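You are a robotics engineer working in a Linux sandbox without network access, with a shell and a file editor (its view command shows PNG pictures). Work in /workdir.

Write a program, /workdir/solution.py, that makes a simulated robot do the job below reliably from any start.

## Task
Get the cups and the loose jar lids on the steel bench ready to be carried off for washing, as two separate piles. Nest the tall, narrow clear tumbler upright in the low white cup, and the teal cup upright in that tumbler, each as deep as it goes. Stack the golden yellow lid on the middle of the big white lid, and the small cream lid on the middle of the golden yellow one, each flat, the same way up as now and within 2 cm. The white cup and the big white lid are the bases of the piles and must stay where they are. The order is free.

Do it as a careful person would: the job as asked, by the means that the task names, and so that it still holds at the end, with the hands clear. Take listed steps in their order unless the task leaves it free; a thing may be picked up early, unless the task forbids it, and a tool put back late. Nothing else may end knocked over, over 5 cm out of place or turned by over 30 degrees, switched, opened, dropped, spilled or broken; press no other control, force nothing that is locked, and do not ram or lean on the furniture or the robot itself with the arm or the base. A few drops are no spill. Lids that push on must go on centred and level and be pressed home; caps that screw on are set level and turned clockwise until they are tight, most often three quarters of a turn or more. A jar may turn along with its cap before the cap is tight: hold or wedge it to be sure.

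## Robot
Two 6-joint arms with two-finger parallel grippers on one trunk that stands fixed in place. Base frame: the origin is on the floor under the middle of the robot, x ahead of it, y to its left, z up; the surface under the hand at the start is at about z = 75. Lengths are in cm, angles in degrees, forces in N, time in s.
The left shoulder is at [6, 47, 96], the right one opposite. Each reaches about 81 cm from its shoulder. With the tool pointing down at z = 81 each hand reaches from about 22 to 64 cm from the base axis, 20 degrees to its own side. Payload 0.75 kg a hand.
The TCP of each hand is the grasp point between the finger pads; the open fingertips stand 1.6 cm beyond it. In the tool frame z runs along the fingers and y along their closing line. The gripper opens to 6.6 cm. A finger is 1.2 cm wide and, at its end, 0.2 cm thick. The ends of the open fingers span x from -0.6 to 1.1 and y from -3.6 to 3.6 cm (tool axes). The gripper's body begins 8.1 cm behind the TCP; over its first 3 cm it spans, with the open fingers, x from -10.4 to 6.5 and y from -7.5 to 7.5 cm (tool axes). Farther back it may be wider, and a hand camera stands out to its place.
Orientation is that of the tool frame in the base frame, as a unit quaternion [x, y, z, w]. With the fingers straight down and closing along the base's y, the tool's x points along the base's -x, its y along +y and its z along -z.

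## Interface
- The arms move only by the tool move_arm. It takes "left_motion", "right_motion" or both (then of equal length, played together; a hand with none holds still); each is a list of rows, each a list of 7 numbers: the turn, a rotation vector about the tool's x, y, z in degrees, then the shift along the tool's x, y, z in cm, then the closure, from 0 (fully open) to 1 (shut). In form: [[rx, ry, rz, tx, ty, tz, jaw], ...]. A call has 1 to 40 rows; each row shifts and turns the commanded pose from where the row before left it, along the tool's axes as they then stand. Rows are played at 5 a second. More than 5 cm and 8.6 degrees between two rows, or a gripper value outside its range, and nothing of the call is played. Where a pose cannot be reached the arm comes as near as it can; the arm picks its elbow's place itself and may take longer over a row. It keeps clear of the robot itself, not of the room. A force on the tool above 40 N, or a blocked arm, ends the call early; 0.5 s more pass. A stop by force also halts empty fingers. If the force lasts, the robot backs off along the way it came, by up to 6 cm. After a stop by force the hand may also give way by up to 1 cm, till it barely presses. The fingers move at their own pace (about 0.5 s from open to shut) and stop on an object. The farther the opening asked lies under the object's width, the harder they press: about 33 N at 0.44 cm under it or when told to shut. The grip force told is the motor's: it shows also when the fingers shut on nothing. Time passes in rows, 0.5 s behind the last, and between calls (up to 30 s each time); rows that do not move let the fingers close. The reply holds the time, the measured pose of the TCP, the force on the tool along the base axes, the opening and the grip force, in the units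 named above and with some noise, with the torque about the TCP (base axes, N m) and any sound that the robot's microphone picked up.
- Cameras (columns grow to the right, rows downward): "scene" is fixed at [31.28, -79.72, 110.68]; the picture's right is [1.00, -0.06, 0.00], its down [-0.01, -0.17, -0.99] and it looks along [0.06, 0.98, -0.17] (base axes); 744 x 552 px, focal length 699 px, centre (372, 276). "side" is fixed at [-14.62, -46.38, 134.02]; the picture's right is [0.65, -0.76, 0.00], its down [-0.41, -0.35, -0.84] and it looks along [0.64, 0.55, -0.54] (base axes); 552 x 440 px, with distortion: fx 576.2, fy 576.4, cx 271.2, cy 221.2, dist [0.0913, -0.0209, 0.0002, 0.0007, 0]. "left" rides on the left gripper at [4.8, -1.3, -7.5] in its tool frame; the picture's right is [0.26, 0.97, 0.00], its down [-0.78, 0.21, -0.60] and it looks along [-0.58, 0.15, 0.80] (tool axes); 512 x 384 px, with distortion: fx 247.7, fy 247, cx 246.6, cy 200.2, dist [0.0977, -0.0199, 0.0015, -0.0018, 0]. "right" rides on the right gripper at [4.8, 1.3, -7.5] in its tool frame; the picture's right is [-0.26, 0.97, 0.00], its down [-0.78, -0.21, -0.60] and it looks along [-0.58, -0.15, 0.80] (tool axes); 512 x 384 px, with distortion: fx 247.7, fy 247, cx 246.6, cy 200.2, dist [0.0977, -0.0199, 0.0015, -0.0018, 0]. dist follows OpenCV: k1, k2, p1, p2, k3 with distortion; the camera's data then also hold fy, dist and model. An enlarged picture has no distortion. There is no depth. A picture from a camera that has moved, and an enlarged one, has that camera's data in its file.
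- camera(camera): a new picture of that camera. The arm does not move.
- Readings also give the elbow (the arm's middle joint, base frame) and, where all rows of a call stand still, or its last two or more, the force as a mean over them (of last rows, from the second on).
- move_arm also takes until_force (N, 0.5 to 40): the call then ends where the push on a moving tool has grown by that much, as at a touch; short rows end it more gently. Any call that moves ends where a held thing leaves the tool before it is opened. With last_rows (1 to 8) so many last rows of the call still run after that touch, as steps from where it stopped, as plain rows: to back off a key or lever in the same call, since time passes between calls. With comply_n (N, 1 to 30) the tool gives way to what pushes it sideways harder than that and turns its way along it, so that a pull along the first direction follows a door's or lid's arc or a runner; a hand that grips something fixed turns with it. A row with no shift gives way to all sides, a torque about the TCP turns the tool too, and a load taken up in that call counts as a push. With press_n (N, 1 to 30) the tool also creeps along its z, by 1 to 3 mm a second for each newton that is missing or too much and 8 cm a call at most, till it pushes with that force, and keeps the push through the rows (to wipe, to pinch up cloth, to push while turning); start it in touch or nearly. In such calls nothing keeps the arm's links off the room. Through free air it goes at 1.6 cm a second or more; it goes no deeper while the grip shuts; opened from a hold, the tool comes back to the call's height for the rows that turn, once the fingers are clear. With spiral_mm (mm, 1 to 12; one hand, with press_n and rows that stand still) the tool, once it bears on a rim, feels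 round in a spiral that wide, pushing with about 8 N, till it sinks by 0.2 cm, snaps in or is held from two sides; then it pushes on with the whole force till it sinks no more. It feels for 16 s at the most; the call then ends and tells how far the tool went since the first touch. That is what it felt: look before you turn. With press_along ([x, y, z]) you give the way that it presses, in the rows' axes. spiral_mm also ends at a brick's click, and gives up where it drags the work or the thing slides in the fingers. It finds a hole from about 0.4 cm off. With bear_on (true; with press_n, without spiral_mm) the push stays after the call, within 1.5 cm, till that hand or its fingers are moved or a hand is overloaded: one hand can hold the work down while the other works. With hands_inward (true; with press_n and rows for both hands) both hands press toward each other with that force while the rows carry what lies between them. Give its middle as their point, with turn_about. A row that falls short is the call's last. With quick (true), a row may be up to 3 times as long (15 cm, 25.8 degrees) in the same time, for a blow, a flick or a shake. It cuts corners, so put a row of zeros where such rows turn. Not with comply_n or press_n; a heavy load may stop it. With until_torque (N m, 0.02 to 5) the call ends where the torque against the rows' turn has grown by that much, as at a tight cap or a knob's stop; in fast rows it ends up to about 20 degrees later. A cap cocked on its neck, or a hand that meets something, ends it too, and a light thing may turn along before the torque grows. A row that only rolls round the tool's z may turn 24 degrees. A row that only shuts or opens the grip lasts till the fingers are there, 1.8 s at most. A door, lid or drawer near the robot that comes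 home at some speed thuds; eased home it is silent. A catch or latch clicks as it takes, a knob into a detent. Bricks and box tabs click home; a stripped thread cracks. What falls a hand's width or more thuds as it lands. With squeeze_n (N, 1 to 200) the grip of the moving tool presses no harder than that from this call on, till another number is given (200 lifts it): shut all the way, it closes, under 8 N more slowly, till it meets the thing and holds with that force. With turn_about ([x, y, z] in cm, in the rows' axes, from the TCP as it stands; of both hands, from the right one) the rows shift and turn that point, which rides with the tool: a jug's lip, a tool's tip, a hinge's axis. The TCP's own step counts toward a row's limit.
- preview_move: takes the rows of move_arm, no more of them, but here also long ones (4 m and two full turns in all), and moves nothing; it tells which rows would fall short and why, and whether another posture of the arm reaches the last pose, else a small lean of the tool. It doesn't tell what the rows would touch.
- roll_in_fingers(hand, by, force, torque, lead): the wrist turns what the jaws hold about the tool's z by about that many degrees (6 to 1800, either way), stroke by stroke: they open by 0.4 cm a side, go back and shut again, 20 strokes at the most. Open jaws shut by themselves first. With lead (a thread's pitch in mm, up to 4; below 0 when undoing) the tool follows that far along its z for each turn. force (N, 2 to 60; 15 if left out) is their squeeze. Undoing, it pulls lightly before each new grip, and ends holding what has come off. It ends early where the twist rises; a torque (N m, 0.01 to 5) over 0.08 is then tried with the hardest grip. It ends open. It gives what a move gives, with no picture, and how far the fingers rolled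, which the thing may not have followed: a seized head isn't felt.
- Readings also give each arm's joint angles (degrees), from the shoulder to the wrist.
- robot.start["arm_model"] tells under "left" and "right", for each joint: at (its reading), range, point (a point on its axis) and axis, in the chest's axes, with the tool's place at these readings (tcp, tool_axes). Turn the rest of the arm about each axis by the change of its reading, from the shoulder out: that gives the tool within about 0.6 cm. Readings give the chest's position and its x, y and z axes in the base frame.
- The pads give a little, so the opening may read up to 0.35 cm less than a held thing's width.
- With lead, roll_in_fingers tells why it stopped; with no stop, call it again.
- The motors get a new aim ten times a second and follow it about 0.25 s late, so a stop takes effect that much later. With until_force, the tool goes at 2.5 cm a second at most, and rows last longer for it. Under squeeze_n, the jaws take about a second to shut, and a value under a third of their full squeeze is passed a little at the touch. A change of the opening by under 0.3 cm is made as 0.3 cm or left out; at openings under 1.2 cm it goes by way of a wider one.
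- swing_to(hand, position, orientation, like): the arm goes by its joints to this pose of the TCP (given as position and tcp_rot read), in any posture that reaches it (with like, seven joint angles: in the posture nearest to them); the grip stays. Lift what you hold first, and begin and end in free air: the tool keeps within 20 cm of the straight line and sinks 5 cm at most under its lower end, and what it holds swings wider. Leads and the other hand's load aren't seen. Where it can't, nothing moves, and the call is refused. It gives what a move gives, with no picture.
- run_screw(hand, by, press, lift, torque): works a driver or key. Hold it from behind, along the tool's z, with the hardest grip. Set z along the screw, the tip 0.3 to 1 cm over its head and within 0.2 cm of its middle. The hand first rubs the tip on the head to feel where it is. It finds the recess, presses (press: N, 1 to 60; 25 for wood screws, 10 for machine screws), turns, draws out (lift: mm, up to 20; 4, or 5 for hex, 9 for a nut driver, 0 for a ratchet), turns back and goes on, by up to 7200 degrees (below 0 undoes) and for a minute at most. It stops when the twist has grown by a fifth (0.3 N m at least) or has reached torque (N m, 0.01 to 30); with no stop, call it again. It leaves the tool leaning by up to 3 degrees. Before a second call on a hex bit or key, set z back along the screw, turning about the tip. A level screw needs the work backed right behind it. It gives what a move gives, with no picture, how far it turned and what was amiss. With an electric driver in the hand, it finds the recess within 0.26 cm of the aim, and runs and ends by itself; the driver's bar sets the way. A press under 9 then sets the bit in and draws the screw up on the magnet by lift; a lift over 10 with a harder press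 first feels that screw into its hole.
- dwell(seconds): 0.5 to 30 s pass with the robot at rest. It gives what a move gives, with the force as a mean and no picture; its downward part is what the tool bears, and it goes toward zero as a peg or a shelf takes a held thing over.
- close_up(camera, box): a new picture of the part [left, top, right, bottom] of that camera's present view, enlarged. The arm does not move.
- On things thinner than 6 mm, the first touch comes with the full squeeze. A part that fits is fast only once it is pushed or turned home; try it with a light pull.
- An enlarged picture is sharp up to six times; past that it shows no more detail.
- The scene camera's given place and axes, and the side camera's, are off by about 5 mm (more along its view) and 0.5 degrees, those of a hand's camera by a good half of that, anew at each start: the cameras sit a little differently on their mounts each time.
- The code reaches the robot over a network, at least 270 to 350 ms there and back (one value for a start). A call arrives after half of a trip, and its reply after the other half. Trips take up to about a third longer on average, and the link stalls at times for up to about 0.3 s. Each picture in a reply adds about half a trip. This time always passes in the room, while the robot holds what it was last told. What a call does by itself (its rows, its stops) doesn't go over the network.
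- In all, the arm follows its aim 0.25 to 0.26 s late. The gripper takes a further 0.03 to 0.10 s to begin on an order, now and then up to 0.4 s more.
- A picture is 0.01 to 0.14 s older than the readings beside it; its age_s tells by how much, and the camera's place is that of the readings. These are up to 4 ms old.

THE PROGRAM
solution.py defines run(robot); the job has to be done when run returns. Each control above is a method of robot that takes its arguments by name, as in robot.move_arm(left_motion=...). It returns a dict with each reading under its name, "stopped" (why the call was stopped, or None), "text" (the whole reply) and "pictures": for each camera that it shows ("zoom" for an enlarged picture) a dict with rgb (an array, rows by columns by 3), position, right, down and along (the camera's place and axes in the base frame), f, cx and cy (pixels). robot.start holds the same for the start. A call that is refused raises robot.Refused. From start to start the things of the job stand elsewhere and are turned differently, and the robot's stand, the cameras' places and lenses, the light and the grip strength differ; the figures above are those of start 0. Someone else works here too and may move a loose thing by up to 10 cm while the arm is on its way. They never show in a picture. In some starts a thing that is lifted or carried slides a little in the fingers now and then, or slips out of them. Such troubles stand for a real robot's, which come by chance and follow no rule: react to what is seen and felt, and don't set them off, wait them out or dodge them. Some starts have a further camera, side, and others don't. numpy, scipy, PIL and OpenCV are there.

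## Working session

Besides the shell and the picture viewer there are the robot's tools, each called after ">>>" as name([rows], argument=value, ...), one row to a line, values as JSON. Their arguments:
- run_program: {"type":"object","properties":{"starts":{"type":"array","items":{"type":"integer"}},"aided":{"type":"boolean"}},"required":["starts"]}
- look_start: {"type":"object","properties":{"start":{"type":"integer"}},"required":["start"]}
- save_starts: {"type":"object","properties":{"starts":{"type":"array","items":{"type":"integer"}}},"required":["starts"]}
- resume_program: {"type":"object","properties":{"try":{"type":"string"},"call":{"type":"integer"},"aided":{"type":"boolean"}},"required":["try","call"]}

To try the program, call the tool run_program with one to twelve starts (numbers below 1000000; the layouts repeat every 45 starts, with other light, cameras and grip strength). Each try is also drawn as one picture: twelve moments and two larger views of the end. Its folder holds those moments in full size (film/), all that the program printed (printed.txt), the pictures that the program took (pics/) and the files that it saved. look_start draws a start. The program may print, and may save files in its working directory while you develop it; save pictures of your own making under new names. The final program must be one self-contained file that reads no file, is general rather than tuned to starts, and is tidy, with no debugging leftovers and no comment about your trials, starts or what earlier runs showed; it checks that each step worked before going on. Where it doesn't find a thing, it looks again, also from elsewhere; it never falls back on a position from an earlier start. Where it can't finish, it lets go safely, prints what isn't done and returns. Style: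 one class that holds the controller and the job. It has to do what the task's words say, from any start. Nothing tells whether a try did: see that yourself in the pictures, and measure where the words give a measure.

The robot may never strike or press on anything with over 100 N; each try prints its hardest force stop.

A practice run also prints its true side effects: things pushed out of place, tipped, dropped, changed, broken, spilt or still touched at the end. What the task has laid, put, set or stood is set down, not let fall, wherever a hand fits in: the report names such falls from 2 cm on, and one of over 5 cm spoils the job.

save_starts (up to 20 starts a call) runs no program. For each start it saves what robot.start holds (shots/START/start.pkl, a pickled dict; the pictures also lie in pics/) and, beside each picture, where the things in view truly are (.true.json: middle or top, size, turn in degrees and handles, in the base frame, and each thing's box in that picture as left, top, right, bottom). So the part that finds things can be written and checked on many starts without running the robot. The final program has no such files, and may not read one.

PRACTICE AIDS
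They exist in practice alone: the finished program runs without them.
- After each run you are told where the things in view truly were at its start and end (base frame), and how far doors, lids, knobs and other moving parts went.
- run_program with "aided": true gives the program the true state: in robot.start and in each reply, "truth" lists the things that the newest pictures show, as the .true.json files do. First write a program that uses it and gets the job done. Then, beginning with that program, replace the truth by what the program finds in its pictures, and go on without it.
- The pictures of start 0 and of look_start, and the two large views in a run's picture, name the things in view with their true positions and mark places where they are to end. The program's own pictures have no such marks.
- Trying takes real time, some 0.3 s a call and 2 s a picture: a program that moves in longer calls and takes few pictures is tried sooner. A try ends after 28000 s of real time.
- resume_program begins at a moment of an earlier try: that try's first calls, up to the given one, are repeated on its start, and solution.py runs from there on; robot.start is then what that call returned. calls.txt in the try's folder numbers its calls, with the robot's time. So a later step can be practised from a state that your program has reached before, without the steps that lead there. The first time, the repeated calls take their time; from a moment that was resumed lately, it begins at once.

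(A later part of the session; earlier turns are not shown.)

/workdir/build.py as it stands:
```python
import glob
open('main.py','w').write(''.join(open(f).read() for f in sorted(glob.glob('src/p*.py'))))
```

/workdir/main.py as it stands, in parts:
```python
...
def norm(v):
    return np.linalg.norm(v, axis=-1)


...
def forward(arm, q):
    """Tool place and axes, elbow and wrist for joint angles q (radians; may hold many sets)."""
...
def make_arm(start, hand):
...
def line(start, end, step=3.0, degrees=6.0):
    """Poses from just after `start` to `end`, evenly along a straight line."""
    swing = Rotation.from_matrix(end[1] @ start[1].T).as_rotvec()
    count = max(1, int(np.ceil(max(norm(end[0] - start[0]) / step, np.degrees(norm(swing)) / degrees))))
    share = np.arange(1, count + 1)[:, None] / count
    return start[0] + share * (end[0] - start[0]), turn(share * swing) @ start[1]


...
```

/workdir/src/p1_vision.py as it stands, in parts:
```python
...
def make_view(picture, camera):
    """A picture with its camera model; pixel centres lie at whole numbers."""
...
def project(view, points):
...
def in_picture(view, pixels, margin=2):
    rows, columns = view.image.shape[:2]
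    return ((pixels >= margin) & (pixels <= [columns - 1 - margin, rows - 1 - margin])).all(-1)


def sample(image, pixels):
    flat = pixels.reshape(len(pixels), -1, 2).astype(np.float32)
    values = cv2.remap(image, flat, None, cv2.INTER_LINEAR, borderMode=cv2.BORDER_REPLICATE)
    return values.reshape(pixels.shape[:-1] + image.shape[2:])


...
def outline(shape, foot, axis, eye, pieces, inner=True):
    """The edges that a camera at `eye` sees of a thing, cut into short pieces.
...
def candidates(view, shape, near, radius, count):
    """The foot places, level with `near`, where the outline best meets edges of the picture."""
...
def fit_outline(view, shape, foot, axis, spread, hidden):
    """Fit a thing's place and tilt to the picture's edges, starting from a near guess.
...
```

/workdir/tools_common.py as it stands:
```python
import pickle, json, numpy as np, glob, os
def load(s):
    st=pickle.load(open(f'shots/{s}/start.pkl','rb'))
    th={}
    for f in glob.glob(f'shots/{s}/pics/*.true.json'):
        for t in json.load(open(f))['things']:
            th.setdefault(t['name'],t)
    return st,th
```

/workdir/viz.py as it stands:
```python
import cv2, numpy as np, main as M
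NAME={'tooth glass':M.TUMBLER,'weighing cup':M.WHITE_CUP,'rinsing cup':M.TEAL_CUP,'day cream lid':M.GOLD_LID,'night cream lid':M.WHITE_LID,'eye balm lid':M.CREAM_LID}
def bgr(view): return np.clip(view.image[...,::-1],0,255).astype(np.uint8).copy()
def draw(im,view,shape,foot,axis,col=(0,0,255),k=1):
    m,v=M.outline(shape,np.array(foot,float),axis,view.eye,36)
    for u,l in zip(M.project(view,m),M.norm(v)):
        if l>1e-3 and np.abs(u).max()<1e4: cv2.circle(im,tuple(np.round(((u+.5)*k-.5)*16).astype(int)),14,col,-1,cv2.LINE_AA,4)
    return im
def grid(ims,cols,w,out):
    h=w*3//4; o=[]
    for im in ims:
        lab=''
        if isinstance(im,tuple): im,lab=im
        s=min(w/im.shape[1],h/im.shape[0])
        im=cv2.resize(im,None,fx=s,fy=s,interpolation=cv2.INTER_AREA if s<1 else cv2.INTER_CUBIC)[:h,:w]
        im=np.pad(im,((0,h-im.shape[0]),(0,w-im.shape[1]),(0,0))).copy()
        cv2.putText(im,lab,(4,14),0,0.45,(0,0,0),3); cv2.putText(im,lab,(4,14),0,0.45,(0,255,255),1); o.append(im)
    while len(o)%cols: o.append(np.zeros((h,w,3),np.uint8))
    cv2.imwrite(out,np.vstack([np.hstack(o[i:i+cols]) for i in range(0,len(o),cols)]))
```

>>> run_program(starts=[2,4,7,12,20,28], aided=true)

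```text
start 2: the program ran to its end; ended at 108 s after 57 calls; force stops 0; side effects: none; picture: runs/006_start2/film.png
truly, at the start (base frame, cm): tooth glass middle [47.8, -20.5, 80.3], turned -179.0 degrees; weighing cup middle [32.7, -18.3, 78.0], turned 70.0 degrees; rinsing cup middle [60.6, -21.2, 79.3], turned -69.0 degrees; day cream lid middle [49.0, -5.0, 75.6], turned 90.0 degrees; night cream lid middle [37.0, -3.0, 75.6], turned 90.0 degrees; eye balm lid middle [45.0, 5.0, 75.6], turned 90.0 degrees; shoe polisher switch middle [53.5, 18.0, 85.0], slid to 0.0 (shut 0.0, open 2.2); polishing brush middle [63.0, -0.7, 87.0], turned to -0.0 degrees (shut 0.0, open 360.0); shoe polisher middle [63.0, 14.0, 85.0], turned -90.0 degrees; left ankle boot middle [37.0, 47.0, 84.3], turned 90.0 degrees
truly, at the end (base frame, cm): tooth glass middle [47.8, -20.5, 80.3], turned -179.0 degrees; weighing cup middle [32.7, -18.3, 78.0], turned 70.0 degrees; rinsing cup middle [60.6, -21.2, 79.3], turned -69.0 degrees; day cream lid middle [49.0, -5.0, 75.6], turned 90.0 degrees; night cream lid middle [37.0, -3.0, 75.6], turned 90.0 degrees; eye balm lid middle [45.0, 5.0, 75.6], turned 90.0 degrees; shoe polisher switch middle [53.5, 18.0, 85.0], slid to 0.0 (shut 0.0, open 2.2); left ankle boot middle [37.0, 47.0, 84.3], turned 90.0 degrees; shoe polisher middle [63.0, 14.0, 85.0], turned -90.0 degrees
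truly, parts that move: shoe polisher switch slides from 0 (shut) to 22 (open) mm: 0 at the start, 0 to 0 on the way, 0 at the end; polishing brush turns from 0 (shut) to 360 (open) degrees: -0 at the start, -0 to -0 on the way, -0 at the end

start 4: the program ran to its end; ended at 36 s after 22 calls; force stops 0; side effects: none; picture: runs/006_start4/film.png
truly, at the start (base frame, cm): tooth glass middle [43.7, -9.0, 80.3], turned 145.0 degrees; weighing cup middle [29.8, -19.7, 78.0], turned 33.0 degrees; rinsing cup middle [57.0, -10.9, 79.3], turned -79.0 degrees; day cream lid middle [44.0, 0.0, 75.6], turned 90.0 degrees; night cream lid middle [32.0, 2.0, 75.6], turned 90.0 degrees; eye balm lid middle [40.0, 10.0, 75.6], turned 90.0 degrees; shoe polisher switch middle [48.5, 23.0, 85.0], slid to 0.0 (shut 0.0, open 2.2); polishing brush middle [58.0, 4.3, 87.0], turned to -0.0 degrees (shut 0.0, open 360.0); shoe polisher middle [58.0, 19.0, 85.0], turned -90.0 degrees; shoe dryer middle [48.5, -42.0, 87.5], turned -90.0 degrees; shoe dryer start button middle [59.7, -52.0, 89.0], slid to -0.0 (shut 0.0, open 0.3)
truly, at the end (base frame, cm): tooth glass middle [43.7, -9.0, 80.3], turned 145.0 degrees; weighing cup middle [29.8, -19.7, 78.0], turned 33.0 degrees; rinsing cup middle [57.0, -10.9, 79.3], turned -79.0 degrees; day cream lid middle [44.0, 0.0, 75.6], turned 90.0 degrees; night cream lid middle [32.0, 2.0, 75.6], turned 90.0 degrees; eye balm lid middle [40.0, 10.0, 75.6], turned 90.0 degrees; shoe polisher switch middle [48.5, 23.0, 85.0], slid to 0.0 (shut 0.0, open 2.2); shoe polisher middle [58.0, 19.0, 85.0], turned -90.0 degrees; polishing brush middle [58.0, 4.3, 87.0], turned to -0.0 degrees (shut 0.0, open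 360.0); left ankle boot middle [32.0, 52.0, 84.3], turned 90.0 degrees
truly, parts that move: shoe polisher switch slides from 0 (shut) to 22 (open) mm: 0 at the start, 0 to 0 on the way, 0 at the end; polishing brush turns from 0 (shut) to 360 (open) degrees: -0 at the start, -0 to -0 on the way, -0 at the end; shoe dryer start button slides from 0 (shut) to 3 (open) mm: -0 at the start, -0 to -0 on the way, -0 at the end

start 7: the program ran to its end; ended at 102 s after 57 calls; force stops 0; side effects: none; picture: runs/006_start7/film.png
truly, at the start (base frame, cm): tooth glass middle [62.0, -15.6, 80.3], turned 79.0 degrees; weighing cup middle [30.9, -16.8, 78.0], turned 94.0 degrees; rinsing cup middle [62.2, -4.6, 79.3], turned 91.0 degrees; day cream lid middle [49.0, 5.0, 75.6], turned 90.0 degrees; night cream lid middle [37.0, 7.0, 75.6], turned 90.0 degrees; eye balm lid middle [45.0, 15.0, 75.6], turned 90.0 degrees; shoe polisher switch middle [53.5, 28.0, 85.0], slid to 0.0 (shut 0.0, open 2.2); polishing brush middle [63.0, 9.3, 87.0], turned to -0.0 degrees (shut 0.0, open 360.0); shoe polisher middle [63.0, 24.0, 85.0], turned -90.0 degrees
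truly, at the end (base frame, cm): tooth glass middle [62.0, -15.6, 80.3], turned 79.0 degrees; weighing cup middle [30.9, -16.8, 78.0], turned 94.0 degrees; rinsing cup middle [62.2, -4.6, 79.3], turned 91.0 degrees; day cream lid middle [49.0, 5.0, 75.6], turned 90.0 degrees; night cream lid middle [37.0, 7.0, 75.6], turned 90.0 degrees; eye balm lid middle [45.0, 15.0, 75.6], turned 90.0 degrees; shoe polisher switch middle [53.5, 28.0, 85.0], slid to 0.0 (shut 0.0, open 2.2); polishing brush middle [63.0, 9.3, 87.0], turned to -0.0 degrees (shut 0.0, open 360.0); shoe polisher middle [63.0, 24.0, 85.0], turned -90.0 degrees
truly, parts that move: shoe polisher switch slides from 0 (shut) to 22 (open) mm: 0 at the start, 0 to 0 on the way, 0 at the end; polishing brush turns from 0 (shut) to 360 (open) degrees: -0 at the start, -0 to -0 on the way, -0 at the end; shoe dryer start button slides from 0 (shut) to 3 (open) mm: -0 at the start, -0 to -0 on the way, -0 at the end

start 12: the program ran to its end; ended at 35 s after 22 calls; force stops 0; side effects: none; picture: runs/006_start12/film.png
truly, at the start (base frame, cm): tooth glass middle [50.0, -14.5, 80.3], turned -122.0 degrees; weighing cup middle [34.4, -11.0, 78.0], turned 51.0 degrees; rinsing cup middle [63.8, -16.6, 79.3], turned 10.0 degrees; day cream lid middle [54.0, 0.0, 75.6], turned 90.0 degrees; night cream lid middle [42.0, 2.0, 75.6], turned 90.0 degrees; eye balm lid middle [50.0, 10.0, 75.6], turned 90.0 degrees; shoe polisher switch middle [58.5, 23.0, 85.0], slid to 0.0 (shut 0.0, open 2.2); shoe dryer middle [58.5, -42.0, 87.5], turned -90.0 degrees
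truly, at the end (base frame, cm): tooth glass middle [50.0, -14.5, 80.3], turned -122.0 degrees; weighing cup middle [34.4, -11.0, 78.0], turned 51.0 degrees; rinsing cup middle [63.8, -16.6, 79.3], turned 10.0 degrees; day cream lid middle [54.0, 0.0, 75.6], turned 90.0 degrees; night cream lid middle [42.0, 2.0, 75.6], turned 90.0 degrees; eye balm lid middle [50.0, 10.0, 75.6], turned 90.0 degrees; shoe polisher switch middle [58.5, 23.0, 85.0], slid to 0.0 (shut 0.0, open 2.2); left ankle boot middle [42.0, 52.0, 84.3], turned 90.0 degrees
truly, parts that move: shoe polisher switch slides from 0 (shut) to 22 (open) mm: 0 at the start, 0 to 0 on the way, 0 at the end; polishing brush turns from 0 (shut) to 360 (open) degrees: -0 at the start, -0 to -0 on the way, -0 at the end

start 20: the program ran to its end; ended at 105 s after 58 calls; force stops 0; side effects: none; picture: runs/006_start20/film.png
truly, at the start (base frame, cm): tooth glass middle [54.6, -16.1, 80.3], turned 103.0 degrees; weighing cup middle [32.1, -15.4, 78.0], turned -96.0 degrees; rinsing cup middle [51.9, -4.4, 79.3], turned -133.0 degrees; day cream lid middle [49.0, 5.0, 75.6], turned 90.0 degrees; night cream lid middle [37.0, 7.0, 75.6], turned 90.0 degrees; eye balm lid middle [45.0, 15.0, 75.6], turned 90.0 degrees; right trainer middle [41.0, -76.9, 81.0], turned -180.0 degrees; left trainer middle [43.0, -65.0, 81.0], turned 180.0 degrees; shoe polisher switch middle [53.5, 28.0, 85.0], slid to 0.0 (shut 0.0, open 2.2); polishing brush middle [63.0, 9.3, 87.0], turned to -0.0 degrees (shut 0.0, open 360.0); catch jug middle [38.5, -100.0, 80.5], turned -90.0 degrees; shoe polisher middle [63.0, 24.0, 85.0], turned -90.0 degrees; spin dryer lid middle [59.8, -100.0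, 105.7], turned to -0.0 degrees (shut 0.0, open 95.0); spin dryer middle [56.9, -100.0, 90.0], turned -90.0 degrees; shoe dryer start button middle [64.7, -47.0, 89.0], slid to -0.0 (shut 0.0, open 0.3)
truly, at the end (base frame, cm): tooth glass middle [54.6, -16.1, 80.3], turned 103.0 degrees; weighing cup middle [32.1, -15.4, 78.0], turned -96.0 degrees; rinsing cup middle [51.9, -4.4, 79.3], turned -133.0 degrees; day cream lid middle [49.0, 5.0, 75.6], turned 90.0 degrees; night cream lid middle [37.0, 7.0, 75.6], turned 90.0 degrees; eye balm lid middle [45.0, 15.0, 75.6], turned 90.0 degrees; shoe polisher switch middle [53.5, 28.0, 85.0], slid to 0.0 (shut 0.0, open 2.2); polishing brush middle [63.0, 9.3, 87.0], turned to -0.0 degrees (shut 0.0, open 360.0); shoe polisher middle [63.0, 24.0, 85.0], turned -90.0 degrees
truly, parts that move: shoe polisher switch slides from 0 (shut) to 22 (open) mm: 0 at the start, 0 to 0 on the way, 0 at the end; polishing brush turns from 0 (shut) to 360 (open) degrees: -0 at the start, -0 to -0 on the way, -0 at the end; spin dryer lid turns from 0 (shut) to 95 (open) degrees: -0 at the start, -0 to -0 on the way, -0 at the end; shoe dryer start button slides from 0 (shut) to 3 (open) mm: -0 at the start, -0 to -0 on the way, -0 at the end

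start 28: the program ran to its end; ended at 108 s after 58 calls; force stops 0; side effects: none; picture: runs/006_start28/film.png
truly, at the start (base frame, cm): tooth glass middle [52.8, -21.7, 80.3], turned 76.0 degrees; weighing cup middle [30.8, -8.0, 78.0], turned -175.0 degrees; rinsing cup middle [63.9, -6.1, 79.3], turned 118.0 degrees; day cream lid middle [49.0, 0.0, 75.6], turned 90.0 degrees; night cream lid middle [37.0, 2.0, 75.6], turned 90.0 degrees; eye balm lid middle [45.0, 10.0, 75.6], turned 90.0 degrees; right trainer middle [41.0, -81.9, 81.0], turned -180.0 degrees; left trainer middle [43.0, -70.0, 81.0], turned 180.0 degrees; shoe polisher switch middle [53.5, 23.0, 85.0], slid to 0.0 (shut 0.0, open 2.2); polishing brush middle [63.0, 4.3, 87.0], turned to -0.0 degrees (shut 0.0, open 360.0); catch jug middle [38.5, -105.0, 80.5], turned -90.0 degrees; shoe polisher middle [63.0, 19.0, 85.0], turned -90.0 degrees; spin dryer lid middle [59.8, -105.0, 105.7], turned to -0.0 degrees (shut 0.0, open 95.0)
truly, at the end (base frame, cm): tooth glass middle [52.8, -21.7, 80.3], turned 76.0 degrees; weighing cup middle [30.8, -8.0, 78.0], turned -175.0 degrees; rinsing cup middle [63.9, -6.1, 79.3], turned 118.0 degrees; day cream lid middle [49.0, 0.0, 75.6], turned 90.0 degrees; night cream lid middle [37.0, 2.0, 75.6], turned 90.0 degrees; eye balm lid middle [45.0, 10.0, 75.6], turned 90.0 degrees; shoe polisher switch middle [53.5, 23.0, 85.0], slid to 0.0 (shut 0.0, open 2.2); left ankle boot middle [37.0, 52.0, 84.3], turned 90.0 degrees; shoe polisher middle [63.0, 19.0, 85.0], turned -90.0 degrees
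truly, parts that move: shoe polisher switch slides from 0 (shut) to 22 (open) mm: 0 at the start, 0 to 0 on the way, 0 at the end; polishing brush turns from 0 (shut) to 360 (open) degrees: -0 at the start, -0 to -0 on the way, -0 at the end; spin dryer lid turns from 0 (shut) to 95 (open) degrees: -0 at the start, -0 to -0 on the way, -0 at the end
```

```bash
cd /workdir; cat > t_fric2.py <<'E'
import pickle,glob,numpy as np, main as M
np.set_printoptions(precision=2,suppress=True,linewidth=200)
D={}
for f in sorted(glob.glob('runs/006*/log.pkl')):
    L=pickle.load(open(f,'rb'))
    for r in L['rec']:
        if r[0]=='swing':
            if 'start20' in f: print(r[1],np.degrees(r[3]-r[2]),r[4],r[5],r[6][-200:] if r[1]=='x' else '')
            continue
        tag,h,q0,q,rd,lag,n,F,st=r; a=M.make_arm(L['start'],h)
        if st: print(f,st)
        D.setdefault(tag,[]).append((np.degrees(q-q0),np.degrees(rd-q),lag,M.forward(a,rd)[0]-M.forward(a,q)[0],F,f,h))
for tag,d in D.items():
    dq,e,lag,dp,F=[np.array([x[i] for x in d]) for i in range(5)]
    print(tag,len(d),'pos rms',np.sqrt((dp**2).mean(0)),'max',np.abs(dp).max(0),'F',F.mean(0),F.std(0))
    for s in (1,-1):
        print('   dir',s,' '.join('%+.2f~%.2f'%(e[lag[:,j]==s,j].mean(),e[lag[:,j]==s,j].std()) if (lag[:,j]==s).any() else '    -     ' for j in range(6)))
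E
python3 t_fric2.py
```

```text
right [-0.28  1.82  0.02 -0.02  0.05 -0.19] 4.8 [51.9, -1.1, 0.0, 85.8, 0.0, 97.2, 21.9] 
left [-0.1   1.78 -0.21  0.08  0.22 -0.19] 8.6 [52.2, -1.1, 0.0, 85.6, -0.1, 97.3, 22.3] 
up 10 pos rms [0.06 0.08 0.21] max [0.13 0.15 0.34] F [-2.84  0.73 -4.18] [6.46 9.31 7.65]
   dir 1     -      +0.41~0.32     -          -      +0.26~0.32     -     
   dir -1     -          -      -0.27~0.63     -          -          -     
big 48 pos rms [0.12 0.11 1.1 ] max [0.34 0.38 1.72] F [ 1.37 -0.19 -0.49] [5.01 5.48 3.66]
   dir 1 +0.01~0.18 +1.31~0.20 +0.37~0.35 +0.01~0.16 +0.09~0.26 +0.01~0.22
   dir -1 -0.02~0.18 +0.68~0.20 +0.28~0.35 +0.01~0.12 +0.14~0.16 -0.02~0.28
small 72 pos rms [0.12 0.13 1.15] max [0.3  0.28 1.72] F [ 0.57  1.27 -0.76] [5.59 5.86 4.02]
   dir 1 +0.06~0.10 +1.26~0.14 +0.54~0.22 -0.00~0.12 +0.13~0.22 +0.07~0.17
   dir -1 -0.05~0.09 +1.01~0.36 +0.28~0.21 +0.00~0.09 -0.08~0.18 -0.06~0.20
again 72 pos rms [0.1  0.1  1.02] max [0.24 0.26 1.72] F [3.43 0.71 1.56] [5.1  6.31 3.54]
   dir 1 +0.03~0.10     -      +0.19~0.15 +0.01~0.16 -0.00~0.21 +0.02~0.18
   dir -1 -0.05~0.09 +1.02~0.31 +0.27~0.27 -0.03~0.14 -0.03~0.19 -0.06~0.18
```

```bash
cd /workdir; cat >> src/p1_vision.py <<'E'


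def colour_of(fit, hidden):
    """A fitted thing's colour against the bench round it: lightness, yellowness, greenness (log ratios)."""
    view, shape = fit.view, fit.shape
    middle, vector = outline(shape, fit.foot, fit.axis, view.eye, 36, inner=False)
    pixel = project(view, middle[(norm(vector) > 0) & ~hidden(view, middle)])
    if len(pixel) < 8:
        return np.zeros(3)
    centre = project(view, (fit.foot + fit.top) / 2 if shape.wall else fit.top)
    border = pixel[cv2.convexHull(pixel.astype(np.float32), returnPoints=False)[:, 0]] - centre
    inside = centre + border[:, None] * np.array([0.3, 0.45, 0.6, 0.75] if not shape.wall else [0.7, 0.8, 0.9])[:, None]
    outside = centre + border[:, None] * np.array([1.15, 1.25, 1.35])[:, None]
    usable = in_picture(view, outside[:, -1], 0)
    if usable.sum() < 4:
        return np.zeros(3)
    r, g, b = np.log((sample(view.image, inside[usable]).mean(1) + 4) / (sample(view.image, outside[usable]).mean(1) + 4)).T
    return np.median([(r + g + b) / 3, (r + g) / 2 - b, g - r], axis=1)
E
python3 build.py; cat > t_col.py <<'E'
import time, pickle, sys
from tools_common import *
from viz import *
from multiprocessing import Pool
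cv2.setNumThreads(1)
def dark(v,p):
    if not hasattr(v,'dark'): v.dark=cv2.dilate((v.image.max(2)<60).astype(np.uint8),np.ones((5,5),np.uint8))
    return M.sample(v.dark,M.project(v,p)[:,None])[:,0]>0
none=lambda v,p: np.zeros(len(p),bool)
def job(a):
    tag,c,pic,th=a; v=M.make_view(pic,c); hand=c in M.HANDS; out=[]
    for n,sh in NAME.items():
        true=np.array(th[n]['centre'][:2]+[75.]); hid=dark if hand else none
        for rank,f in enumerate(M.candidates(v,sh,np.array([46,-5,75.]),np.array([26,30]),6)):
            f=M.fit_outline(v,sh,f,M.UP,(2,1.3,3) if hand else (1,.4,.6),hid)
            if not f: continue
            ds={m:np.linalg.norm(np.array(th[m]['centre'][:2])-((f.foot+f.top)/2)[:2]) for m in NAME}; near=min(ds,key=ds.get)
            out.append((tag,c,sh.name,rank,ds[n]<(4.5 if hand else 2.2) and near==n,near if ds[near]<4 else '',f.support,f.seen,M.colour_of(f,hid),f.foot))
    return out
if __name__=='__main__':
    jobs=[]
    for s in range(30):
        st,th=load(s)
        jobs+=[(s,c,st['pictures'][c],th) for c in (st['pictures'] if s%2 else ('scene','left'))]
    for f in sorted(glob.glob('runs/006*/log.pkl')):
        L=pickle.load(open(f,'rb')); th={t['name']:t for t in L['start']['truth']}
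        jobs+=[(f[9:-8]+f'_{i}',c,p,th) for i,(c,p,_) in enumerate(L['pics']) if c in M.HANDS]
    with Pool(2) as P: R=sum(P.map(job,jobs,1),[])
    pickle.dump(R,open('col.pkl','wb'))
E
OMP_NUM_THREADS=1 OPENBLAS_NUM_THREADS=1 python3 t_col.py; cat > t_col2.py <<'E'
import pickle,numpy as np,cv2, main as M
R=pickle.load(open('col.pkl','rb'))
im=np.full((3*400,6*330,3),255,np.uint8)
for i,sh in enumerate(M.THINGS):
    k=[.8,.8,.12,.12,.25,.12][i]
    for r in range(3):
        cv2.line(im,(i*330,r*400+200),(i*330+320,r*400+200),(200,200,200)); cv2.line(im,(i*330+165,r*400),(i*330+165,r*400+390),(200,200,200)); cv2.rectangle(im,(i*330,r*400),(i*330+329,r*400+399),(0,0,0))
    cv2.putText(im,f'{sh.name} x:yellow y:green +-{k*1.5:.2f}',(i*330+3,15),0,.42,(0,0,0))
    cv2.putText(im,f'x:yellow y:light +-1',(i*330+3,415),0,.42,(0,0,0)); cv2.putText(im,f'x:seen y:support',(i*330+3,815),0,.42,(0,0,0))
    for tag,c,n,rank,ok,near,sup,seen,col,foot in R:
        if n!=sh.name: continue
        cl=(0,170,0) if ok else (0,0,255) if near else (255,0,0)
        cv2.circle(im,(int(i*330+10+seen*310),int(1195-sup*380)),2,cl,-1 if c in M.HANDS else 1)
        if sup<.5 or seen<.6: continue
        f=lambda x:np.clip(x,-1.45,1.45)
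        cv2.circle(im,(int(i*330+165+f(col[1]/k)*110),int(200-f(col[2]/k)*110)),2,cl,-1 if c in M.HANDS else 1)
        cv2.circle(im,(int(i*330+165+f(col[1]/k)*110),int(600-np.clip(col[0],-.97,.97)*200)),2,cl,-1 if c in M.HANDS else 1)
cv2.imwrite('view/a.png',im)
E
python3 t_col2.py
```

```text
(no output)
```

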